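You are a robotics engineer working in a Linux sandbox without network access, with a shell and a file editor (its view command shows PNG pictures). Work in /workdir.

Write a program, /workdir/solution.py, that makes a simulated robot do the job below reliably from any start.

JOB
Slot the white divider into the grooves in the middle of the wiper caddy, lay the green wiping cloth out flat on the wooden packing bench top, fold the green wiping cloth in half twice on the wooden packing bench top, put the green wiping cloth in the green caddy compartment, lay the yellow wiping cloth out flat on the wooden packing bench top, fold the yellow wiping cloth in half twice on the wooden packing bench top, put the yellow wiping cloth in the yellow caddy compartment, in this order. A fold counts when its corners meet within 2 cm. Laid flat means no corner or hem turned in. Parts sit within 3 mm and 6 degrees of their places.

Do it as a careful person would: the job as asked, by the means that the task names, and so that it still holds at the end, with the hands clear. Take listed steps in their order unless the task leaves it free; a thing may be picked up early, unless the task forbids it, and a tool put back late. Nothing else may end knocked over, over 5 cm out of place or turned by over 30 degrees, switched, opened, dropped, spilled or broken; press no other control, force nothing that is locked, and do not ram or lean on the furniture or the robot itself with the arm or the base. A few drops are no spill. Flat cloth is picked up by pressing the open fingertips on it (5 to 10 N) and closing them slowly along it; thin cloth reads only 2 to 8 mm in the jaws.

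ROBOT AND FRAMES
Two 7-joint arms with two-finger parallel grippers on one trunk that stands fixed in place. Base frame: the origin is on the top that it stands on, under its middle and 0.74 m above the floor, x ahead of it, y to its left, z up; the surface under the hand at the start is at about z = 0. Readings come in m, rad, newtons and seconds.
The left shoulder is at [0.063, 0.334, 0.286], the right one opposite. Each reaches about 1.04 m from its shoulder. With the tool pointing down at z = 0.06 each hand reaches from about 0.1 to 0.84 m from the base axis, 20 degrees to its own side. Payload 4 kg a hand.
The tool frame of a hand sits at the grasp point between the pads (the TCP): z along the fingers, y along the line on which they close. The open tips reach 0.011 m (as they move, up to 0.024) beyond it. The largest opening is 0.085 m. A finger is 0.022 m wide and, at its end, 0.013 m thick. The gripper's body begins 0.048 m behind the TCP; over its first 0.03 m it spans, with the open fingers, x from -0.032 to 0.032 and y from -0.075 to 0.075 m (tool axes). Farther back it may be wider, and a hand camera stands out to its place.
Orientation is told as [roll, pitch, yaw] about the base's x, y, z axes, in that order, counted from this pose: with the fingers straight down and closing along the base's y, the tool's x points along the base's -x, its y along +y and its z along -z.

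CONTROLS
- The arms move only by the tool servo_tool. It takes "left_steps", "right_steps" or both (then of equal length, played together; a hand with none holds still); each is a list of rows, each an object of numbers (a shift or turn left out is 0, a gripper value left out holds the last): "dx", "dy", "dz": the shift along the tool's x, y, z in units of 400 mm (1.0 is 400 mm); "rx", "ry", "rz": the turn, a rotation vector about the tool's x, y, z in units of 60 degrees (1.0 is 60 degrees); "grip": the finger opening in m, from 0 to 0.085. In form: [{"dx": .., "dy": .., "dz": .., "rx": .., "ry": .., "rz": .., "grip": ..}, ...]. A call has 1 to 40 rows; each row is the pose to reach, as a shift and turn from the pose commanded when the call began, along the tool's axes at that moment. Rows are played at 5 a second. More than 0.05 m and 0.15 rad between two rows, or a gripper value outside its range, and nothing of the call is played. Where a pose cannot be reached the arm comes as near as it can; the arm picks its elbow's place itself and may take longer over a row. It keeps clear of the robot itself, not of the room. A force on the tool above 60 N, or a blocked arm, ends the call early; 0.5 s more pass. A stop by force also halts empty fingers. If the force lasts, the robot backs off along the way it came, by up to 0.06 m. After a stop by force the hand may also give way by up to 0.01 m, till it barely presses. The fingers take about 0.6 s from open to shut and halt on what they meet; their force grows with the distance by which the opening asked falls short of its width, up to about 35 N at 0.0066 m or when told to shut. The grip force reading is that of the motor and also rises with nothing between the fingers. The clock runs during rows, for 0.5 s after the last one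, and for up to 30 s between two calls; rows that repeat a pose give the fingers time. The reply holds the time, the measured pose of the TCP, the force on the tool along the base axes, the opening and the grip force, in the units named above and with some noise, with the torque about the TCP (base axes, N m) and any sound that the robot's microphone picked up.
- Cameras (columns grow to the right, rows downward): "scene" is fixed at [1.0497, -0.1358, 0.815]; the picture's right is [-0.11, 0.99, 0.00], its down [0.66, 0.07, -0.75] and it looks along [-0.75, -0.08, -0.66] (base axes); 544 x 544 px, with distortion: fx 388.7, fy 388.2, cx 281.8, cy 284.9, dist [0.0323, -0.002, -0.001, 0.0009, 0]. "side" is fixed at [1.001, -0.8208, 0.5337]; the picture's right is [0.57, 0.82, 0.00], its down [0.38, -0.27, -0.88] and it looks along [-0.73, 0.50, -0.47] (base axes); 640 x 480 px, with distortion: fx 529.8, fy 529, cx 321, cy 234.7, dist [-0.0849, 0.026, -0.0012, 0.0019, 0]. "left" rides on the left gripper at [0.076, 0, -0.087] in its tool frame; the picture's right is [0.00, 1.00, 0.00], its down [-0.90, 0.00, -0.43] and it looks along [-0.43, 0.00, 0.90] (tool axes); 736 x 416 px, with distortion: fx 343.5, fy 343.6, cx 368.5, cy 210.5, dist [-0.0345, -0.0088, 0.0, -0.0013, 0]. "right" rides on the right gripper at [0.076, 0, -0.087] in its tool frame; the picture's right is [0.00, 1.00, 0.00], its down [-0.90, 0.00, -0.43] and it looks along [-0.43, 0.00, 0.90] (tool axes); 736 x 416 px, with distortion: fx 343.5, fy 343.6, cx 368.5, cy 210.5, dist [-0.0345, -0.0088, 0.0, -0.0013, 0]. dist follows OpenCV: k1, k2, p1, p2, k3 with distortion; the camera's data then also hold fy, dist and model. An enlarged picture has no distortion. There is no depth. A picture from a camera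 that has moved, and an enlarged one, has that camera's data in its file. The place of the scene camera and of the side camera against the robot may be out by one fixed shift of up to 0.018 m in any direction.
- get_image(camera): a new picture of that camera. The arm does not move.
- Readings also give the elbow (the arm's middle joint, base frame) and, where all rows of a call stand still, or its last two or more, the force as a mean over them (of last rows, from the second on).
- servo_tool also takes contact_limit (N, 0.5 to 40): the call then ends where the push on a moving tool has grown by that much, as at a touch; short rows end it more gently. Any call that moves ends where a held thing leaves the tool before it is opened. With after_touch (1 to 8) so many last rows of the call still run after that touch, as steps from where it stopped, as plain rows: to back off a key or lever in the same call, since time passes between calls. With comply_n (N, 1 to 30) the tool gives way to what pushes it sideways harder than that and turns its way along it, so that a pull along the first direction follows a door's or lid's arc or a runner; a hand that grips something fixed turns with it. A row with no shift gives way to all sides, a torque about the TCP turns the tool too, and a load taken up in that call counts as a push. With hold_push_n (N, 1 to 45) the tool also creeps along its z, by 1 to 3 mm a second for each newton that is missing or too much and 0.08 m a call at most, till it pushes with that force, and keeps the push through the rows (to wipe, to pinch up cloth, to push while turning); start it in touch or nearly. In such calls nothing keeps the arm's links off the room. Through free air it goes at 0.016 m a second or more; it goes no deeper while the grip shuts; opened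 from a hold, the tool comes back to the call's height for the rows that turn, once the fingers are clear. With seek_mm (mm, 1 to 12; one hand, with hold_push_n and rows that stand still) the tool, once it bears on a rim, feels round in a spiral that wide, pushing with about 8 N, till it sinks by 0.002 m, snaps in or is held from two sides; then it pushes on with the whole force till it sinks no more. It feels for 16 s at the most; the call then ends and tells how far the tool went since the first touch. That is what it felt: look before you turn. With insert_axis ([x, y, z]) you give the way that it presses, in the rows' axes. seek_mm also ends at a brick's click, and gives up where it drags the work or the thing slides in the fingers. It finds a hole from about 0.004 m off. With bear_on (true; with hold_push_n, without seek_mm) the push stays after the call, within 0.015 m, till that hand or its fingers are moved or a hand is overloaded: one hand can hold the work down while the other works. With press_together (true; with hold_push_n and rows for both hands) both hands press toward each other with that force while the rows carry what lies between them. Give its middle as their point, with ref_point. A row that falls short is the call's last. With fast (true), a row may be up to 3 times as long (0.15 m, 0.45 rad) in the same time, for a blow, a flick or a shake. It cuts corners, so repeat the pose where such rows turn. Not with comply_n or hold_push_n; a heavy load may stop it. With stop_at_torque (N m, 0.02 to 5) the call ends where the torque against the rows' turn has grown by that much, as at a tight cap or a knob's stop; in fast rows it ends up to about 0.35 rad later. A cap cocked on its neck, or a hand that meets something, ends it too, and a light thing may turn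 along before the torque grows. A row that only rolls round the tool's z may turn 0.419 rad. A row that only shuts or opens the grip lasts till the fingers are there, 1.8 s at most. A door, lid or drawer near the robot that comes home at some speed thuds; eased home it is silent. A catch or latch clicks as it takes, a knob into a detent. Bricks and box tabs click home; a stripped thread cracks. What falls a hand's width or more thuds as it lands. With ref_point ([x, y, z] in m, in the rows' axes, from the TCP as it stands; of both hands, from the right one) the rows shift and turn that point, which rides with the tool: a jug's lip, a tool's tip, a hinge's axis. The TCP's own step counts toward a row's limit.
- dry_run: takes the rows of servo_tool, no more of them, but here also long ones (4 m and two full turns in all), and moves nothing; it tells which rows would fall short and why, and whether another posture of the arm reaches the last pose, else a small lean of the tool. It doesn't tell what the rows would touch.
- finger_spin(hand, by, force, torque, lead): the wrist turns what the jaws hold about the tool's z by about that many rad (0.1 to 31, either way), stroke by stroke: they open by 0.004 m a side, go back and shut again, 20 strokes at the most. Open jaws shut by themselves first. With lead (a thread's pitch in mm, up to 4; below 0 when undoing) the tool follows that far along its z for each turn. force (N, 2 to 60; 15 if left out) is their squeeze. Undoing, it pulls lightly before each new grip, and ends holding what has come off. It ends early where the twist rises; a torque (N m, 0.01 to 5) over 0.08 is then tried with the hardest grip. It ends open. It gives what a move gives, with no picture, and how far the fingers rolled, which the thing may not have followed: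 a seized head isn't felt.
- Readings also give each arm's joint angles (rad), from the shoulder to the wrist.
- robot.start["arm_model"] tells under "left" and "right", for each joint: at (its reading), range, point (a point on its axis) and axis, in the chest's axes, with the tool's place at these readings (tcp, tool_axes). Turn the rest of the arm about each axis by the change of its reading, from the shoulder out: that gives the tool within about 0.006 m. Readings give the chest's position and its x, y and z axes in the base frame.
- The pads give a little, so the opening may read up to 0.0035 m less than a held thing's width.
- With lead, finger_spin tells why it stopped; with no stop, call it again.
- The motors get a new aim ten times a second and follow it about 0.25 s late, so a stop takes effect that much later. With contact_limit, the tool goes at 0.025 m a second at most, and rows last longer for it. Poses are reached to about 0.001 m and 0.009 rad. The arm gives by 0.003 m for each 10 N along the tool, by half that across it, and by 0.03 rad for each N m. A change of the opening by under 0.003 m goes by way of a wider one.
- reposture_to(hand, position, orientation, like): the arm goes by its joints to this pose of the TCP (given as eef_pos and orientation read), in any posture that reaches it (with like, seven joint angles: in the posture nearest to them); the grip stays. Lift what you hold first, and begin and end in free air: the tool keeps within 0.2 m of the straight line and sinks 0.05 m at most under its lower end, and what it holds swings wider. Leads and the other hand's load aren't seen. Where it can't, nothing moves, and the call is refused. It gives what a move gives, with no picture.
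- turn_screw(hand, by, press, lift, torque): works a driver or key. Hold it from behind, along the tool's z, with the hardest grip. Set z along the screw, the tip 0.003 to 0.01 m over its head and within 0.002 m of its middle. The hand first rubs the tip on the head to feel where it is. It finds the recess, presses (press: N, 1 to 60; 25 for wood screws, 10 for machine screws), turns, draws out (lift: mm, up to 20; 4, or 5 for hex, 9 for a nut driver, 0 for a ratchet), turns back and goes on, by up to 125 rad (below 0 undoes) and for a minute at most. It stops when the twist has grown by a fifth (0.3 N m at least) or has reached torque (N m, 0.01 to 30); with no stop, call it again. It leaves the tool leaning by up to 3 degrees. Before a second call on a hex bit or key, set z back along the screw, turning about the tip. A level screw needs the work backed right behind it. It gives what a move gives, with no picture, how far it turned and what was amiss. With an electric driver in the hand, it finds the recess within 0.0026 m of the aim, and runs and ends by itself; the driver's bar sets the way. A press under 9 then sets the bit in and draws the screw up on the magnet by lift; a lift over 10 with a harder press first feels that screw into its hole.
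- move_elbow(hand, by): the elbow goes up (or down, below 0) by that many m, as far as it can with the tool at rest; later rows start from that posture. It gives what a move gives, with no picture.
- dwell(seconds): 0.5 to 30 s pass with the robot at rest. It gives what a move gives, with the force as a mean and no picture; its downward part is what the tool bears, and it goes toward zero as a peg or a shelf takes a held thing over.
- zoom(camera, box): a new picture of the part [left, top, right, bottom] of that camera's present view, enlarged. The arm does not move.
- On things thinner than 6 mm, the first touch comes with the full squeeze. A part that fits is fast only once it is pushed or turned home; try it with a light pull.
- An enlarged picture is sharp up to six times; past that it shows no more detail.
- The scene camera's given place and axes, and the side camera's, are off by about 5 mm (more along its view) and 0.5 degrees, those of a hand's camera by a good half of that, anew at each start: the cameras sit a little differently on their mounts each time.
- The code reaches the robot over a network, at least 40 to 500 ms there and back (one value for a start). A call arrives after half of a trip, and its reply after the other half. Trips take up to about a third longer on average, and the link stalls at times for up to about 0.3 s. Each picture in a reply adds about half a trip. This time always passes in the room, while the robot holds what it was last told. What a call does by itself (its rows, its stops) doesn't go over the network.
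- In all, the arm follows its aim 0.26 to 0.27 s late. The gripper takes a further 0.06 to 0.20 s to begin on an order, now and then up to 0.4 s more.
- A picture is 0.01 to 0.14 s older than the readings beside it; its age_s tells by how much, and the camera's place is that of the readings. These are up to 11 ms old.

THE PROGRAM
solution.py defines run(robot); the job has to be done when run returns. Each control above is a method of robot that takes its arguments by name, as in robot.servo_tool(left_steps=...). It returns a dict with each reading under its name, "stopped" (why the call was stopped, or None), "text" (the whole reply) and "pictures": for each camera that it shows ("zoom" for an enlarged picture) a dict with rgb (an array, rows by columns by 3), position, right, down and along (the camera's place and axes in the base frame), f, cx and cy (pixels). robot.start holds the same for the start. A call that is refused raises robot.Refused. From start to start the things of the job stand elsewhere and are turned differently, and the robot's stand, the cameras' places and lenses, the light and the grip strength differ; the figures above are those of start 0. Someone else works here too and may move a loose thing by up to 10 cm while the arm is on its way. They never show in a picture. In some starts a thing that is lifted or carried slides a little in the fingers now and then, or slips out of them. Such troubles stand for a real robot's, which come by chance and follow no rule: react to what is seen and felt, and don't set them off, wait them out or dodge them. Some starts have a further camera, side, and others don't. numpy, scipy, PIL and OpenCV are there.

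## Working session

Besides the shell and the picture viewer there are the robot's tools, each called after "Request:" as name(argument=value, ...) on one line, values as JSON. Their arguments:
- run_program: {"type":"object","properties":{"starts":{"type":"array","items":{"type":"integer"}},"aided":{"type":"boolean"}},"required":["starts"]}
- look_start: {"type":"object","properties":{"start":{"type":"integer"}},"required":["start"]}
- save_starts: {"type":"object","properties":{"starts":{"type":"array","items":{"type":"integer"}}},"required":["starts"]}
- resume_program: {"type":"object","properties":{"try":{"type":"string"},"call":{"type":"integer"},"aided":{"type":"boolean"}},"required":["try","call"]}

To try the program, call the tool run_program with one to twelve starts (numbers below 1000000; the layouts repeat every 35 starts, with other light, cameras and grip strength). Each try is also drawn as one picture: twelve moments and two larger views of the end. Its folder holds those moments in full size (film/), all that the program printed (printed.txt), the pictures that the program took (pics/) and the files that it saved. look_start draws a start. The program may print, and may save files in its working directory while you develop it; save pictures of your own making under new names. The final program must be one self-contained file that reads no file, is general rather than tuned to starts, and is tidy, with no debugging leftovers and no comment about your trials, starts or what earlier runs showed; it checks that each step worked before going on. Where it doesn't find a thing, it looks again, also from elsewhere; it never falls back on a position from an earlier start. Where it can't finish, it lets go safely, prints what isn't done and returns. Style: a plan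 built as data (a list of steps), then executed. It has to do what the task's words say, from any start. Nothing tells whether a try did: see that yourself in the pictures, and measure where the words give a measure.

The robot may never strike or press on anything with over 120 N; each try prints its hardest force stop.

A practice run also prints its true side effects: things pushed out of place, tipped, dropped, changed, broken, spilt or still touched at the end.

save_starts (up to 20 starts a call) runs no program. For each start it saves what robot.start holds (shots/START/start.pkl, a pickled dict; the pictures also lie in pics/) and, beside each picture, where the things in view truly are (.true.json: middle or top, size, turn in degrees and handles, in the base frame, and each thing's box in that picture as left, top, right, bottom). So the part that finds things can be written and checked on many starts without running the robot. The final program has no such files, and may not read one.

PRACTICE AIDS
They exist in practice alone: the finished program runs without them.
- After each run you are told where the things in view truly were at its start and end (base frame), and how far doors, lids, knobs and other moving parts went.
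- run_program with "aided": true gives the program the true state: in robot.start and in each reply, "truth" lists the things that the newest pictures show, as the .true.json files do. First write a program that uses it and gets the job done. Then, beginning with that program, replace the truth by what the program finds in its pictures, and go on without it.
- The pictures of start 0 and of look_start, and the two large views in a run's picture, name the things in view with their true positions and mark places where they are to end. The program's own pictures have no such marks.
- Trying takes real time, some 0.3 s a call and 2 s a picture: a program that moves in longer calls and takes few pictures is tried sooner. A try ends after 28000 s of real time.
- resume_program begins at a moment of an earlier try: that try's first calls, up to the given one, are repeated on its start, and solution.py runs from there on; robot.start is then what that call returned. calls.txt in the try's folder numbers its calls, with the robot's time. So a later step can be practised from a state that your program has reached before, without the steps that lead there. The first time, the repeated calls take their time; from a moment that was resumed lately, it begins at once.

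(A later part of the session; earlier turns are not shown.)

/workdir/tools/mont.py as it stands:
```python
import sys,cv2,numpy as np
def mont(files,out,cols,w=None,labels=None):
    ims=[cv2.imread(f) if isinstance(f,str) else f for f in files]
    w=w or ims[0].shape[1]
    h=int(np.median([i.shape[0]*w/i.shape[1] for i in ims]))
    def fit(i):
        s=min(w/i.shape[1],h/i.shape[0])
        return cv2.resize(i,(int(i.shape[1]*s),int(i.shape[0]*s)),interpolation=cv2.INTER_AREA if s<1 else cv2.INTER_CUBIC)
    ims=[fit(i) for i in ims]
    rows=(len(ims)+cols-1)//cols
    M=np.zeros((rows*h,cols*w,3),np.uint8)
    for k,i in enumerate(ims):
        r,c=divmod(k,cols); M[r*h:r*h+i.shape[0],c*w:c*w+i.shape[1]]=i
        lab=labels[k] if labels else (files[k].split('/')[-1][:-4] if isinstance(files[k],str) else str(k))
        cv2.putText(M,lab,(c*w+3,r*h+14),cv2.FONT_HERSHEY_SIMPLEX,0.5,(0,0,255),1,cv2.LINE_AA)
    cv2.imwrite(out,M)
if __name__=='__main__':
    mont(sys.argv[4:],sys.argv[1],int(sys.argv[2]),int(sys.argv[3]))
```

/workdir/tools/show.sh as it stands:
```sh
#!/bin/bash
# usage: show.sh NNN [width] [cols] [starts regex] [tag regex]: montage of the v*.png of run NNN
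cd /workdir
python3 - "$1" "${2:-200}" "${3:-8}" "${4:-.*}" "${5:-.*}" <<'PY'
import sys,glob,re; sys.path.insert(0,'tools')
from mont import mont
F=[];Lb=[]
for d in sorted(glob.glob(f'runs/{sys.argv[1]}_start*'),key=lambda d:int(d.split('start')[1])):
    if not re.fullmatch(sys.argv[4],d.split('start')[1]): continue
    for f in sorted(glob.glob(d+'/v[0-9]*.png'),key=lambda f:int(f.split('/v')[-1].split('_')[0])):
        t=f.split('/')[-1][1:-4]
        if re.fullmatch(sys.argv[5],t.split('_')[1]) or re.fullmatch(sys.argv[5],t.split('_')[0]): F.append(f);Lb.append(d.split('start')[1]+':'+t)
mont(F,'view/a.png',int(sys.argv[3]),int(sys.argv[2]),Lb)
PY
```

```bash
cd /workdir; cat runs/107_start8/log.txt | cut -c1-220; cat runs/107_start8/printed.txt; tools/show.sh 107 320 5 
```

```text
[109] look 1 g area 0.963 at [0.401, 0.046] flaws [0.7, 1.7, 1.7, 2.5] hems [1.9] box [0.269, 0.273] misfit [0.017, 0.006] relief 0.25
[109] IRON right [-0.999, -0.044] 0.08
[116] spread [(-0.01, 5.6)]
[121] look 2 g area 0.971 at [0.354, 0.049] flaws [0.8, 1.6, 1.7, 1.7] hems [2.0] box [0.271, 0.271] misfit [0.013, 0.004] relief 0.15
[121] RELAY cost 1.261 span 0.27 turn 1.447 way -1.0
[128]   !left p=[0.472, 0.173, 0.004] miss=0.003 0.01 f=[-0.9, 1.4, 2.8] gap=0.0373 q=[0.59, 0.66, 0.14, 2.12, 0.47, 0.18, -1.07] stopped in row 1 (left hand): the held thing left the tool; the commanded pose is now the 
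[128]   !right p=[0.221, 0.139, 0.001] miss=0.001 0.00 f=[-0.1, -0.9, 2.0] gap=0.0362 q=[1.31, 0.79, 0.11, 1.68, -0.12, 0.67, -0.96] stopped in row 1 (left hand): the held thing left the tool; the commanded pose is now t
[128] TROUBLE stopped in row 1 (left hand): the held thing left the tool; the commanded pose is now the measured one
[138] look 3 g area 0.990 at [0.353, 0.05] flaws [1.1, 1.2, 1.5, 1.6] hems [2.0] box [0.272, 0.273] misfit [0.003, 0.003] relief 0.07
[138] FLAT
[150] pinch [('l', [0.478, 0.064, 0.002], [0.006, -0.004], 0.0023), ('r', [0.229, 0.04, 0.002], [0.002, 0.004], 0.0023)]
[163] look 4 g area 0.512 at [0.424, 0.086] flaws [1.6, 1.7, 1.9, 2.9] hems [2.7] box [0.277, 0.138] misfit [0.005, 0.004] relief 0.11
[163] FOLD 1 extra [0.005, 0.002] overhang 0.003 gap 0.01 misfit [0.005, 0.004] relief 0.109
[163] EDGE 0.567 0.567 off [-0.027, -0.004] -0.016 droop 0.0
[176] look 5 g area 0.509 at [0.449, 0.089] flaws [1.7, 2.0, 2.1, 2.6] hems [3.0] box [0.274, 0.138] misfit [0.008, 0.003] relief 0.12
[176] EDGE 0.568 0.567 off [-0.002, -0.002] -0.01 droop 0.003
[188] scooped 0.003 32.8 [-0.4, 0.4, 3.5] lean 0.53
[192] placed 0.0022 0.12 [0.451, 0.088] -0.01
[202] look 7 g area 0.258 at [0.378, 0.088] flaws [1.8, 2.1, 3.0, 5.5] hems [8.3] box [0.14, 0.138] misfit [0.004, 0.005] relief 0.62
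[202] FOLD 2 extra [0.004, 0.002] overhang 0.006 gap 0.0 misfit [0.004, 0.005] relief 0.616
[218] settle left [1.7, -0.9, 1.2, 2.1, 0.6, 1.4, 1.0] [-0.4, 0.1, 0.0, 2.1, 0.0, 1.0, 1.1] [-0.9, 0.1, -0.6, 2.0, -0.2, 1.1, 2.0]
[218] caddy [0.345, 0.314] -0.007
[218] EDGE 0.567 0.567 off [-0.142, -0.002] -0.004 droop 0.0
[234] settle left [1.0, 0.8, 0.8, 1.0, -0.3, 1.6, -1.9] [0.7, 0.7, 0.0, 1.0, 0.0, 1.4, -1.9] [0.8, 0.7, 0.2, 1.0, 0.1, 1.6, -2.2]
[234] look 10 g area 0.258 at [0.519, 0.09] flaws [1.8, 2.0, 3.1, 5.2] hems [8.6] box [0.14, 0.138] misfit [0.004, 0.005] relief 0.55
[234] EDGE 0.568 0.567 off [-0.002, 0.0] 0.0 droop -0.0
[245] scooped 0.0079 21.8 [1.0, -0.5, 0.4] lean 0.54
 "solution.py", line 1295, in run
    _run(robot)
    ~~~~^^^^^^^
  File "solution.py", line 1351, in _run
    def _run(robot): go(robot, 1)
                     ~~^^^^^^^^^^
  File "solution.py", line 1350, in go
    job.half["green"] = half; job.stow("green")
                              ~~~~~~~~^^^^^^^^^
  File "solution.py", line 1203, in stow
    _, u = self.take_at_edge(colour)
           ~~~~~~~~~~~~~~~~~^^^^^^^^
  File "solution.py", line 1179, in take_at_edge
    elif self.scoop(centre + u * (edge - centre[0]) / u[0], u):
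         ~~~~~~~~~~^^^^^^^^^^^^^^^^^^^^^^^^^^^^^^^^^^^^^^^^^^^
  File "solution.py", line 1162, in scoop
    bot.play({"left": rows[::-1] + [(above, WIDE)]})
    ~~~~~~~~^^^^^^^^^^^^^^^^^^^^^^^^^^^^^^^^^^^^^^^^
  File "solution.py", line 206, in play
    raise Trouble(refusal) from refusal
<run_path>.Trouble: row 20 steps farther than a row can; nothing moved

EXC Trouble(Refused('row 20 steps farther than a row can; nothing moved'))
```

View /workdir/view/a.png

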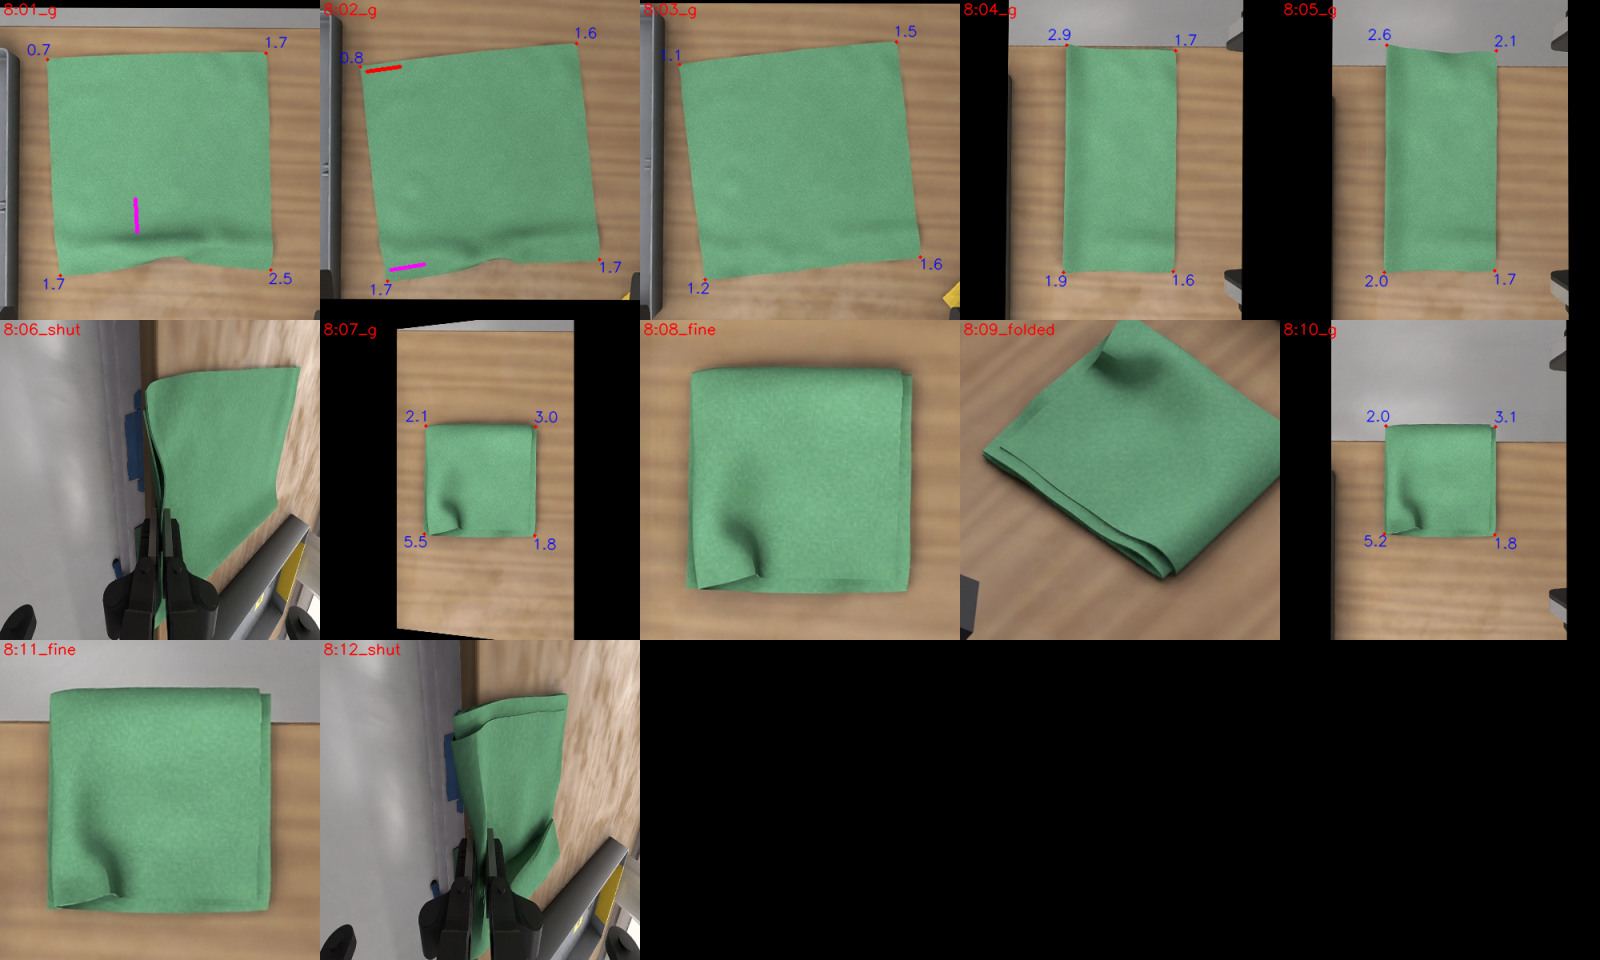

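```bash
cd /workdir; wc -l src/*.py; cat src/c_job.py
```

```text
  282 src/a_core.py
  354 src/b_vision.py
  581 src/c_job.py
   36 src/d_plan.py
   61 src/z_dev.py
 1314 total
# ---------------------------------------------------------------- the job

class Job:
    """The steps of the job. Each one looks at its result and raises Trouble where that is not right."""

    def __init__(self, robot):
        self.bot = Bot(robot)
        self.where, self.half = {}, {}
        self.work = self.view = self.cloth_side = None

    # ------------------------------------------------------------ finding things

    def survey(self):
        """Finds the caddy and the cloths, and sets both hand cameras right by the bench's colour and the caddy's rim."""
        bot = self.bot
        for shift in ((0, 0), (0.05, -0.2), (0, 0.2)):
            spots = {"left": np.add((0.35, 0.22), shift), "right": np.add((0.33, -0.45), shift)}
            bot.move({h: (overhead(h, spots[h], 0.6, 0), WIDE) for h in HANDS})
            pics, bot.gains = {}, {}
            for h in HANDS:
                pic = bot.picture(h)
                bot.gains[h] = white_balance(pic, spots[h] * (1, 0.5))
                pics[h] = {**pic, "rgb": (pic["rgb"] * bot.gains[h]).astype(np.uint8)}
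            score, centre, angle = best_match(pics["left"], spots["left"], RIM, 0.55, caddy_score)
            if score > 0.7:
                break
        else:
            raise Trouble("the caddy was not found")
        self.where = {colour: spot_cloth(pics["right"], spots["right"], colour) for colour in COLOURS}
        found = []
        for side in (-1, 1):
            bot.move({"left": overhead("left", centre, 0.34, angle - side * np.pi / 2)}, hold=1)
            pic = bot.picture("left")
            found.append(measure_caddy(pic, centre, angle))
        self.place_caddy((found[0][0] + found[1][0]) / 2, (found[0][1] + found[1][1]) / 2)
        bot.calibrate("left", pic, found[1][0] - self.caddy)
        self.half = {colour: label_side(pic, self.caddy, self.angle, colour) for colour in COLOURS}
        pic = self.look_down("right", self.caddy, 0.4, self.angle + np.pi / 2)
        bot.calibrate("right", pic, measure_caddy(pic, self.caddy, self.angle)[0] - self.caddy)
        self.edge = front_edge(pic, (self.caddy[0] + 0.2, self.wall - 0.06), 0.15)
        places = {side: np.array([self.edge - 0.168, self.caddy[1] + side * (self.caddy[1] - self.wall + 0.182)]) for side in (1, -1)}
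        self.side = 1 if abs(places[1][1]) < abs(places[-1][1]) and bench_share(pics["left"], places[1]) > 0.8 else -1
        self.work = places[self.side]
        self.lane = min(self.work[1] + 0.05, 0.21)
        note(bot, "caddy", r3(self.caddy), r3(self.angle), "edge", r3(self.edge), r3(self.work), r3(bench_share(pics["left"], places[1])), "bias", {h: r3(v) for h, v in bot.bias.items()})  # dev

    def place_caddy(self, centre, angle):
        self.caddy, self.angle = centre, angle
        self.axes = np.array([along(angle), along(angle + np.pi / 2)])
        self.wall = centre[1] - np.abs(self.axes[:, 1]) @ CADDY / 2

    def view_caddy(self):
        """A close picture of the caddy, from which its place is taken anew."""
        pic = self.look_down("left", self.caddy, 0.34, self.angle - np.pi / 2)
        self.place_caddy(*measure_caddy(pic, self.caddy, self.angle))
        return pic

    def find_caddy_again(self):
        pic = self.look_down("left", self.caddy, 0.55, 0)
        self.place_caddy(*best_match(pic, self.caddy, RIM, 0.36, caddy_score)[1:])
        self.view_caddy()
        note(self.bot, "caddy", r3(self.caddy), r3(self.angle))  # dev

    @staticmethod
    def parked(hand):
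        """Where a hand waits while the other one works."""
        return Pose((0.5, 0.55 if hand == "left" else -0.38, 0.32), np.pi + 0.6)

    def look_down(self, hand, spot, height, facing, box=None):
        """A picture from that hand's camera, with the other hand out of the way."""
        self.bot.move({h: (overhead(h, spot, height, facing) if h == hand else self.parked(h), WIDE) for h in HANDS}, hold=1)
        pic = self.bot.picture(hand, box)
        for h in HANDS:
            self.bot.settle(h)
        return pic

    def look_over(self, spot, height, box=None):
        if spot[1] > 0.065:
            return self.look_down("left", spot, height, np.pi / 2 if spot[1] < 0.3 else 0, box)
        return self.look_down("right", spot, height, 0, box)

    def search(self, colour):
        for y in (-0.5, -0.1, 0.25):
            spot = np.array([0.33, self.caddy[1] + y])
            found = spot_cloth(self.look_over(spot, 0.6), spot, colour)
            if found is not None:
                return found
        raise Trouble(f"the {colour} cloth was not found")

    def look(self, colour, z=0.002, first=0.5, close=False):
        """A view from above with the whole cloth in it."""
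        shots = [(0.36, CLOSE_BOX)] * 2 * close + [(height, BOX) for height in (first, 0.55, 0.6, 0.6, 0.6)]
        for height, box in shots:
            spot = self.search(colour) if self.where[colour] is None else self.where[colour]
            pic = hide_signs(self.look_over(spot, height, box), self.caddy, self.axes)
            view = Lying(pic, colour, spot, z)
            self.where[colour] = view.centre if view.found else None
            if view.found and view.whole:
                self.view = view
                draw(self.bot, view, colour[0])  # dev
                fine(pic, view, z, colour)  # dev
                return view
        raise Trouble(f"the {colour} cloth could not be seen whole")

    def is_clear(self, pose, opening):
        """Whether a hand in that pose keeps off the caddy's walls, the divider and the robot's feet."""
        points = hand_outline(pose, opening)
        x, y = np.abs((points[points[:, 2] < RIM + 0.006, :2] - self.caddy) @ self.axes.T).T
        outside = (x > CADDY[0] / 2 + 0.008) | (y > CADDY[1] / 2 + 0.008)
        inside = (x > 0.016) & (x < CADDY[0] / 2 - 0.012) & (y < CADDY[1] / 2 - 0.012)
        feet = np.array([*(SHOULDER[h][:2] for h in HANDS), (0, 0)])
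        return (outside.all() or inside.all()) and np.linalg.norm(points[:, None, :2] - feet, axis=-1).min() > 0.09

    # ------------------------------------------------------------ the divider

    def find_divider(self):
        for shift in ((0, 0.15), (0.08, -0.1), (-0.05, 0.3)):
            pic = self.look_down("left", self.caddy + shift, 0.55, 0)
            score, centre, angle = best_match(pic, self.caddy, 0.03, 0.48, divider_score)
            if score > 35:
                return centre, angle
        raise Trouble("the divider was not found")

    def size_up_divider(self, centre, angle, z):
        out = bearing("left", centre)
        self.bot.move({"left": (overhead("left", centre, 0.34, out + wrap(angle + np.pi / 2 - out, np.pi)), WIDE)}, hold=1)
        found = measure_divider(self.bot.picture("left"), centre, angle, z)
        note(self.bot, "divider", np.round(np.r_[found[0], np.degrees(found[1]), found[2:]], 4).tolist())  # dev
        return found

    def take_divider(self):
        """Grasps the standing divider by its middle. Gives the grab, and the length that the divider showed."""
        bot = self.bot
        centre, angle, length, _ = self.size_up_divider(*self.find_divider(), DIVIDER[2])
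        if abs(length - DIVIDER[0]) > 0.012:
            raise Trouble("the divider does not look right")
        grab = Pose(at(centre, 0.012), jaw_yaw("left", centre, angle + np.pi / 2))
        bot.move({"left": (grab.by(0.11 * UP), 0.045)})
        again = measure_divider(bot.picture("left"), centre, angle)
        if distance(again[0], centre) > 0.004 or abs(wrap(again[1] - angle, np.pi)) > 0.05:
            raise Trouble("the divider has moved")
        bot.move({"left": grab.by(0.036 * UP)})
        if bot.move({"left": grab}, contact_limit=5):
            raise Trouble("the fingers met something on their way to the divider")
        bot.grip(0, "left")
        if abs(bot.gap("left") - DIVIDER[1]) > 0.006:
            bot.grip(0.045, "left")
            raise Trouble("the divider was missed")
        return grab, length

    def slot_divider(self):
        bot = self.bot
        grab, length = self.take_divider()
        try:
            self.lower_into_grooves(grab)
        except Trouble:
            if bot.holds("left"):
                bot.rise(0.085, "left")
                bot.move({"left": grab.by(0.075 * UP)}, {"left": grab.by(0.03 * UP)}, step=0.03)
                bot.move({"left": grab.by(-0.004 * UP)}, contact_limit=12)
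            raise
        finally:
            bot.grip(0.035, "left")
            bot.rise(0.1, "left")
        pic = self.view_caddy()
        centre, angle, seen, _ = measure_divider(pic, self.caddy, self.angle + np.pi / 2, RIM)
        note(bot, "seated", np.round(np.r_[centre - self.caddy, wrap(angle - self.angle - np.pi / 2, np.pi), seen - length], 4).tolist())  # dev
        if distance(centre, self.caddy) > 0.003 or abs(wrap(angle - self.angle - np.pi / 2, np.pi)) > 0.05 or abs(seen - length) > 0.005:
            raise Trouble("the divider does not sit in its grooves")

    def lower_into_grooves(self, grab):
        """One end goes in first and is eased against its wall, which lines the other end up."""
        bot, way = self.bot, self.axes[1]
        slot = Pose(at(self.caddy, 0.016), jaw_yaw("left", self.caddy, self.angle))

        def over(shift, aside, z, tilt=0.0):
            return {"left": Pose(slot.p + at((aside, shift) @ self.axes, z), slot.yaw, -way * tilt)}

        bot.move({"left": grab.by(0.072 * UP)}, over(-0.003, 0, 0.068, 0.045), step=0.03)
        for aside in (0, -0.0018, 0.0018):
            bot.move(over(-0.003, aside, 0.048, 0.045), hold=1)
            if bot.move(over(-0.003, aside, 0.0365, 0.045), contact_limit=6):
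                note(bot, "in touch", r3(bot.aim["left"].p))  # dev
                continue
            bot.move(over(0.002, aside, 0.0365, 0.045), step=0.002, hold=1)
            bot.move(over(0.0015, aside, 0.031), over(0.0005, aside, 0.02), over(0.0005, aside, -0.004), contact_limit=8)
            note(bot, "in", r3(bot.aim["left"].p), bot.last["left_ft_force"])  # dev
            if bot.aim["left"].p[2] > slot.p[2] + 0.004:
                stuck, swings = bot.aim["left"], 0.025 * np.sin(np.linspace(0, 2 * np.pi, 25))
                bot.play({"left": [(Pose(stuck.p + at(self.axes[0] * s * DIVIDER[0] / 2), stuck.yaw + s), None) for s in swings]}, hold_push_n=7)
                bot.move(over(0, aside, -0.004), contact_limit=8)
                note(bot, "in wiggled", r3(bot.aim["left"].p), bot.last["left_ft_force"])  # dev
            if bot.aim["left"].p[2] < slot.p[2] + 0.004:
                return
            break
        raise Trouble("the divider did not go down in its grooves")

    # ------------------------------------------------------------ handling cloth

    def pinch_pose(self, hand, spot, closing, near=None, leaning=(0.0, 0.0)):
        """Both fingertips on the bench about that spot, or None where the hand cannot get there."""
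        side, yaw = np.array([-closing[1], closing[0]]), jaw_yaw(hand, spot, heading(closing), near)
        for lean in sorted(np.arange(-0.54, 0.55, 0.02), key=lambda lean: abs(lean - side @ leaning)):
            pose = Pose(at(spot + np.clip(lean / 20, -0.006, 0.006) * side, 0.011 * abs(np.sin(lean))), yaw, side * lean)
            if 0.252 < stretch(hand, pose) and stretch(hand, pose.by(0.03 * UP)) < 0.722 and self.is_clear(pose, PINCH):
                return pose
        return None

    def pinch_pair(self, spots, closings, turn=0.0):
        """Pinch poses for both hands that leave the wrists room to carry the cloth to the work place, or None."""
        def strain(yaw):
            return max(abs(yaw + t - np.pi - bearing(h, p)) for h in HANDS for p, t in ((spots[h], 0), (self.work, turn)))

        line = unit(spots["left"] - spots["right"])
        leans = splay({"left": spots["left"] - 0.012 * line, "right": spots["right"]})
        yaw = min(heading(line) + np.pi * np.arange(-1, 4), key=strain)
        grabs = {h: self.pinch_pose(h, spots[h], closings[h], yaw, leans[h]) for h in HANDS}
        crowded = any(distance(spots[a], SHOULDER[b][:2]) < 0.21 for a, b in (HANDS, HANDS[::-1]))
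        if None in grabs.values() or strain(yaw) > 2.85 or crowded:
            return None
        left, right = (grabs[h].p[:2] - 0.12 * grabs[h].lean for h in HANDS)
        return grabs if (left - right) @ line > CAMERA_ROOM - 0.008 else None

    def approach(self, grabs, opening):
        """Brings the fingertips to just above those poses."""
        def above(pose, z):
            return pose.by(z * UP + pose.R[:, 2] * shortfall(opening))

        idle = {h: self.parked(h) for h in HANDS if not self.bot.holds(h)}
        self.bot.move(idle | {h: (within_reach(h, above(g, 0.1)), opening) for h, g in grabs.items()},
                      *({h: above(g, z) for h, g in grabs.items()} for z in (0.04, 0.02, 0.008)))

    def press(self, grabs, opening):
        """Sets the open fingertips down on the cloth."""
        if grabs is None or None in grabs.values():
            raise Trouble("the cloth is out of reach")
        self.approach(grabs, opening)
        self.bot.play({h: [(self.bot.aim[h].by(-0.004 * UP), opening)] * 6 for h in grabs}, hold_push_n=PUSH)

    def gather(self, paths):
        """Closes the pressed fingertips along those paths and checks that they have caught cloth."""
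        bot = self.bot
        bot.play({h: path + path[-1:] for h, path in paths.items()}, hold_push_n=PUSH)
        bot.move({h: (bot.aim[h], 0) for h in paths}, hold=1)
        note(bot, "pinch", [(h[0], r3(bot.aim[h].p), r3(bot.aim[h].lean), bot.gap(h)) for h in paths])  # dev
        if not bot.holds(*paths):
            bot.grip(PINCH, *paths)
            raise Trouble("a pinch missed the cloth")

    def pinch(self, grabs):
        self.press(grabs, PINCH)
        self.gather({h: [(self.bot.aim[h], gap) for gap in np.linspace(PINCH, 0, 9)[1:]] for h in grabs})

    def carry(self, held, *stops, step=0.03, hold=0):
        """Moves held poses as one body: their middle to each (x, y, z) in turn, turned by a fourth value if given."""
        middle, legs = np.mean([pose.p for pose in held.values()], 0), []
        for stop in stops:
            turn = sum(stop[3:])
            places = {h: stop[:3] + turned(turn) @ at(pose.p - middle) for h, pose in held.items()}
            legs.append({h: within_reach(h, Pose(places[h], held[h].yaw + turn, lean)) for h, lean in splay(places).items()})
        self.bot.move(*legs, step=step, hold=hold)
        if not self.bot.holds(*held):
            raise Trouble("the cloth slipped out of the fingers")

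    def shake(self, *hands):
        """Shakes the hanging cloth up and down to loosen its folds."""
        bot = self.bot
        bot.play({h: [(within_reach(h, bot.aim[h].by(z * UP)), 0) for z in (0.11, 0) * 3 + (0, 0)] for h in hands}, fast=True)
< truncated lines 276-344 >
...):
                bot.rise(0.42, *holding)
                self.draw_in(self.held(*holding), SIDE, 0.04, 0.04)
        for hand in holding:
            with suppress(Trouble):
                bot.grip(0.05, hand)
                bot.rise(0.18, hand)
        for hand in HANDS:
            bot.settle(hand)

    # ------------------------------------------------------------ laying a cloth out flat

    def lay_flat(self, colour):
        """Unfolds the cloth round by round: by one edge while it is a heap, then by a hem, and at last by strokes."""
        avoid, spin, strokes = [], 0.0, 0
        for _ in range(ROUNDS):
            view = self.look(colour)
            if self.is_flat(view) and self.fold_grabs(view):
                note(self.bot, "FLAT")  # dev
                return
            try:
                strokes += 1
                crease = strokes < 3 and self.choose_crease(view)
                if crease and self.iron(*crease):
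                    continue
                hem = self.choose_hem(view, avoid, spin)
                grabs, strokes = hem[0] if hem else self.choose_edge(view, avoid), 0
                avoid += [grab.p[:2] for grab in grabs.values()]
                self.pinch(grabs)
                self.where[colour] = self.work
                if hem:
                    self.lay_by_hem(*hem[1:], bunched=view.area < 0.85 * SIDE ** 2)
                else:
                    self.trail(*grabs)
                avoid, spin = [self.bot.aim[h].p[:2] for h in grabs], hem[1] if hem else 0.0
            except Trouble as trouble:
                note(self.bot, "TROUBLE", trouble)  # dev
                self.let_go()
        raise Trouble(f"the {colour} cloth would not lie flat")

    @staticmethod
    def is_flat(view):
        size, (stray, blunt) = view.box()[2], view.misfit()
        square = np.abs(size - SIDE).max() < 0.012 and np.ptp(size) < 0.009 and stray < 0.009 and blunt < 0.011
        return square and view.tips()[0][0] < 0.0065 and view.relief() < 0.3

    @staticmethod
    def choose_crease(view):
        """The place of a crease or a curled corner that a stroke may take out, and the stroke's way, or None."""
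        if view.area < 0.88 * SIDE ** 2 or view.box()[2].min() < SIDE - 0.035:
            return None
        (missing, tip, out), (place, way) = view.tips()[0], view.lump()
        if view.relief() > 0.22:
            at_corner = missing > 0.0065 and distance(place, tip) < 0.035
            outward = np.linalg.norm(view.outline - place - 0.03 * way, axis=1).min() < 0.035
            return (place, out) if at_corner else (place, way) if outward and view.misfit()[1] < 0.04 else None
        return (tip - 0.01 * out, out) if 0.0065 < missing < 0.016 and view.misfit()[0] < 0.012 else None

    def choose_hem(self, view, avoid, spin):
        """The best hem that both hands can take: their grabs, the turn that sets it along y, and the way to draw it.
        A cloth that is nearly flat goes round by quarter turns, so that each hem in its turn trails over the bench's edge."""
        options = []
        for flaw, *ends in view.hems():
            tried = [sum(distance(end[0], spot) < 0.055 for spot in avoid) for end in ends]
            for left, right in (ends, ends[::-1]):
                line = left[0] - right[0]
                turn, way = wrap(np.pi / 2 - heading(line)), np.sign(cross(line, left[2]))
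                cost = flaw + 0.8 * way + 0.5 * sum(tried) + 2.5 * min(tried)
                if view.area < 0.8 * SIDE ** 2:
                    cost += 0.4 * abs(turn)
                else:
                    cost += 2.0 * (way > 0) + 1.2 * (abs(turn) < 0.8) + 0.7 * (turn * spin < -1)
                if abs(turn) < 1.9 and cost < 12.5:
                    options.append((cost, dict(zip(HANDS, (left, right))), turn, way))
        for cost, ends, turn, way in sorted(options, key=lambda option: option[0]):
            spots = {h: tip + INSET @ (u, v) for h, (tip, u, v) in ends.items()}
            grabs = min(map(view.room_at, spots.values())) > 0.03 and self.pinch_pair(spots, {h: end[2] for h, end in ends.items()}, turn)
            if grabs:
                note(self.bot, "RELAY cost", r3(cost), "span", r3(distance(*(e[0] for e in ends.values()))), "turn", r3(turn), "way", way)  # dev
                mark(grabs)  # dev
                return grabs, turn, way
        return None

    def choose_edge(self, view, avoid):
        """A grab for one hand alone: on a smooth piece of the cloth's edge, or else in its middle."""
        places = [(30, view.centre, along(angle)) for angle in np.arange(4) * np.pi / 4]
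        for index in range(0, len(view.outline), 8):
            site = view.edge(index, 1)
            u, v = site.ways(1)
            places.append((site.flaw, site.tip + 0.022 * u + 0.015 * v, u))
        for flaw, spot, u in sorted(places, key=lambda place: place[0] + 40 * (view.room_at(place[1]) < 0.035)
                                    + 3 * sum(distance(place[1], other) < 0.05 for other in avoid)):
            for hand in ("right", "left"):
                grab = self.pinch_pose(hand, spot, u)
                if grab is not None:
                    note(self.bot, "PICK flaw", r3(flaw), hand)  # dev
                    mark({hand: grab})  # dev
                    return {hand: grab}
        raise Trouble("the cloth is out of reach")

    def lay_by_hem(self, turn, way, bunched):
        """Lifts the pinched hem and lays the cloth down anew."""
        held = self.held(*HANDS)
        start = (held["left"].p + held["right"].p)[:2] / 2
        path = ((0, 0.05), (0.1, 0.13), (0.4, 0.22), (0.7, 0.28), (1, 0.3))
        self.carry(held, *((*(start + (self.work - start) * s), z, turn * s) for s, z in path), step=0.04)
        if bunched:
            self.shake(*HANDS)
        if way < 0:
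            unheld = max(SIDE - 2 * INSET[0] - distance(held["left"].p, held["right"].p), 0)
            self.draw_in(self.held(*HANDS), SIDE - INSET[1] - PINCH / 2, 0.003 + 0.25 * unheld, 0.024)
        else:
            self.draw_out(self.held(*HANDS))
        self.smooth_out(along(0) * way, *HANDS)

    def trail(self, hand):
        """Shakes the cloth out from one hand and trails it over the bench's edge, so that a corner shows."""
        bot = self.bot
        start = bot.aim[hand]
        high = Pose((self.work[0], start.p[1], 0.36), bearing(hand, self.work) + np.pi)
        bot.move(*({hand: within_reach(hand, pose)} for pose in (start.by(0.2 * UP), high)))
        self.shake(hand)
        self.carry(self.held(hand), at(high.p, 0.42))
        self.draw_in(self.held(hand), SIDE, 0.07, 0.03)
        self.drop(-along(0), hand)

    # ------------------------------------------------------------ folding and stowing

    def fold_grabs(self, view):
        """Pinches at both ends of the middle line that points at the bench's front edge."""
        centre, (u, v), size = view.box()
        return self.pinch_pair({h: centre + s * u * (size[0] / 2 - 0.013) for h, s in zip(HANDS, (1, -1))}, {h: v for h in HANDS})

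    def check_fold(self, colour, folds, way, floor=0.0):
        """Looks at the cloth that has been folded that many times and has its corners that way."""
        view = self.look(colour, floor + 0.0035 * folds, 0.36, close=folds > 1)
        size = np.array([self.cloth_side / folds, self.cloth_side / 2])
        gap = max(view.overhang(size, way), view.corner_gap(way))
        note(self.bot, "FOLD", folds, "extra", r3(view.box()[2] - size), "overhang", r3(view.overhang(size, way)), "gap", r3(view.corner_gap(way)), "misfit", r3(view.misfit()), "relief", r3(view.relief()))  # dev
        folds > 1 and snap(self.bot, "folded", [*view.centre, 0.007], 0.095, cam="scene")  # dev
        if (view.box()[2] - size).min() < -0.016 or max(view.misfit()) > 0.022 or view.relief() > 0.5:
            raise Trouble("the cloth does not lie smooth")
        if gap > CORNER_GAPS[folds - 1]:
            raise Trouble("the corners do not meet")

    def fold_once(self, colour):
        """Lifts the cloth by its middle line, so that the halves come together, and lays them down sideways."""
        centre, (u, _), size = self.view.box()
        self.cloth_side, way = size.mean(), along(np.pi / 2)
        goal = self.where[colour] = np.array([self.edge - 0.004 - size[0] / 2, self.lane])
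        self.pinch(self.fold_grabs(self.view))
        self.carry(self.held(*HANDS), (*centre, 0.125), (*centre, 0.14, -heading(u)), step=0.025)
        held = self.held(*HANDS)
        self.carry(held, at(goal - 0.14 * way, 0.135), hold=2)
        path = ((-0.08, 0.105), (-0.03, 0.065), (0.023, 0.022), (0.048, 0.012))
        self.carry(held, *(at(goal + s * way, z) for s, z in path), step=0.025, hold=1)
        self.drop(way, *HANDS)
        self.check_fold(colour, 1, -way)

    def slide(self, start, goal, turn):
        """Presses the open fingertips on the folded cloth and slides it over the bench."""
        bot, opening = self.bot, 0.06
        self.approach({"left": Pose(at(start, 0.006), np.pi - turn)}, opening)
        first = bot.aim["left"].by(-0.004 * UP)
        last = Pose(first.p + at(goal - start), first.yaw + turn)
        shares = np.linspace(0, 1, 2 + int(min(distance(start, goal) / 0.013 + abs(turn) / 0.1, 28)))
        bot.play({"left": [(first.mix(last, s), opening) for s in (0,) * 5 + (*shares, 1)]}, hold_push_n=6)
        bot.rise(0.08, "left")

    def scoop(self, rim, out):
        """Takes the flap that sticks out that way from that place on the bench's edge: the lower finger of the leaning hand
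        lifts it, and the upper one closes on it. Tells whether all layers lie flat between them."""
        def pose(ahead, z, opening, lean):
            tip = Pose(at(rim + ahead * out, z), np.pi + self.side * np.pi / 2 + heading(out), -lean * out)
            return tip.by(tip.R[:, 2] * shortfall(opening) - at(out * np.cos(lean), -np.sin(lean)) * opening / 2)

        bot = self.bot
        lean = max(lean for lean in np.arange(0, 0.63, 0.01) if not lean or stretch("left", pose(0.004, 0, 0, lean)) < 0.726)
        low = 0.009 - WIDE * np.sin(lean)
        path = [(0.04, 0.005, WIDE), (0.034, -0.022, WIDE), (0.022, low, WIDE), (0.01, low, WIDE), (0.004, low, WIDE), (0.004, low, WIDE),
                (0.009, -0.028, WIDE), (0.012, -0.019, WIDE), (0.011, -0.01, WIDE), (0.008, -0.002, WIDE), (0.005, 0.004, 0.075)]
        path += [(0.003, 0.006, opening) for opening in (0.064, 0.052, 0.04, 0.028, 0.018, 0.009, 0, 0)]
        rows, above = [(pose(*row, lean), row[2]) for row in path], within_reach("left", pose(0.04, 0.06, WIDE, lean))
        bot.move({"left": (above, WIDE)})
        bot.play({"left": rows})
        note(bot, "scooped", bot.gap("left"), bot.last["left_finger_force"], bot.last["left_ft_force"], "lean", r3(lean))  # dev
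        own(bot, "left", "shut")  # dev
        if 0.0015 < bot.gap("left") < 0.007:
            return True
        bot.play({"left": rows[::-1] + [(above, WIDE)]})
        return False

    def take_at_edge(self, colour):
        """Brings the folded cloth to the bench's front edge and takes its outer end. Gives its centre and the way to that end."""
        size = self.view.box()[2]
        for _ in range(6):
            centre, (u, _), seen = self.view.box()
            if (np.abs(seen - size) > (0.025, 0.015)).any():
                raise Trouble("the fold has come apart")
            centre += u * (size[0] - seen[0]) / 2
            edge = np.median([self.edge] + [front_edge(self.view.pic, (self.edge, centre[1] + s), 0.025) for s in (-0.1, 0.1)])
            goal = np.array([edge + FLAP - size[0] / 2, self.lane])
            note(self.bot, "EDGE", r3(edge), r3(self.edge), "off", r3(centre - goal), r3(heading(u)), "droop", r3(size[0] - seen[0]))  # dev
            if (np.abs(centre - goal) > (0.004, 0.02)).any() or abs(heading(u)) > 0.07:
                self.slide(centre, goal, -heading(u))
                self.where[colour] = goal
            elif self.scoop(centre + u * (edge - centre[0]) / u[0], u):
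                return centre, u
            self.look(colour, self.view.z, 0.36)
        raise Trouble("the cloth could not be taken at the bench's edge")

    def fold_again(self, colour):
        """Turns the outer end over onto the inner one. The fingers open as they go on, and lay the flap down ahead."""
        bot = self.bot
        middle, u = self.take_at_edge(colour)
        start = bot.aim["left"]
        reach = (start.p[:2] - middle) @ u
        path = ((0.93, 0.025, 0.9), (0.72, 0.06, 0.6), (0.35, 0.092, 0.3), (-0.1, 0.1, 0), (-0.5, 0.072, 0), (-0.82, 0.032, 0), (-0.915, 0.012, 0))
        bot.move(*({"left": Pose(at(middle + u * s * reach, z), start.yaw, start.lean * share)} for s, z, share in path), step=0.02, hold=1)
        note(bot, "placed", bot.gap("left"), r3(reach), r3(middle), r3(heading(u)))  # dev
        bot.play({"left": [(bot.aim["left"].by(at(-u * (gap - 0.004) / 2)), gap) for gap in (0.012, 0.02, 0.028, 0.028)]})
        bot.move(*({"left": within_reach("left", bot.aim["left"].by(at(-u * s, z)))} for s, z in ((0.012, 0.004), (0.028, 0.014), (0.03, 0.12))), step=0.02)
        self.where[colour] = middle - u * SIDE / 4
        self.check_fold(colour, 2, -u)

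    def stow(self, colour):
        """Lifts the folded cloth by its last fold and draws it over the rim into its compartment."""
        bot = self.bot
        self.find_caddy_again()
        goal, way = self.caddy + self.half[colour] * self.axes[0] * (CADDY[0] / 4 + 0.002), -self.side * self.axes[1]
        _, u = self.take_at_edge(colour)
        start = bot.aim["left"]
        lift = ((0.008, 0.04, 0.7), (0.03, 0.09, 0.3), (0.06, 0.135, 0))
        bot.move(*({"left": Pose(start.p + at(-u * back, z), start.yaw, start.lean * share)} for back, z, share in lift), step=0.025)
        bot.move({"left": Pose(at(goal - 0.14 * way, 0.135), np.pi + self.angle + 0.06)}, step=0.03, hold=2)
        self.where[colour] = goal
        path = ((-0.1, 0.118), (-0.045, 0.082), (-0.005, 0.058), (0.028, 0.042), (0.028, 0.022))
        self.carry(self.held("left"), *(at(goal + s * way, z) for s, z in path), step=0.018, hold=1)
        note(bot, "inside", bot.gap("left"), bot.last["left_finger_force"], bot.last["left_ft_force"])  # dev
        release = ((0.001, 0, 0.012), (0.003, 0.002, 0.02), (0.005, 0.005, 0.028), (0.01, 0.012, 0.036), (0.02, 0.024, 0.04), (0.025, 0.05, 0.04), (0.025, 0.09, 0.04))
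        bot.play({"left": [(bot.aim["left"].by(at(way * s, z)), opening) for s, z, opening in release]})
        self.check_fold(colour, 2, -way, floor=0.004)
        note(bot, "STOW off", r3(self.view.centre - goal), r3(np.abs((self.view.outline - goal) @ self.axes.T).max(0)))  # dev
        if np.abs((self.view.outline - goal) @ self.axes.T).max() > CADDY[1] / 2:
            raise Trouble("the cloth is not inside its compartment")
```

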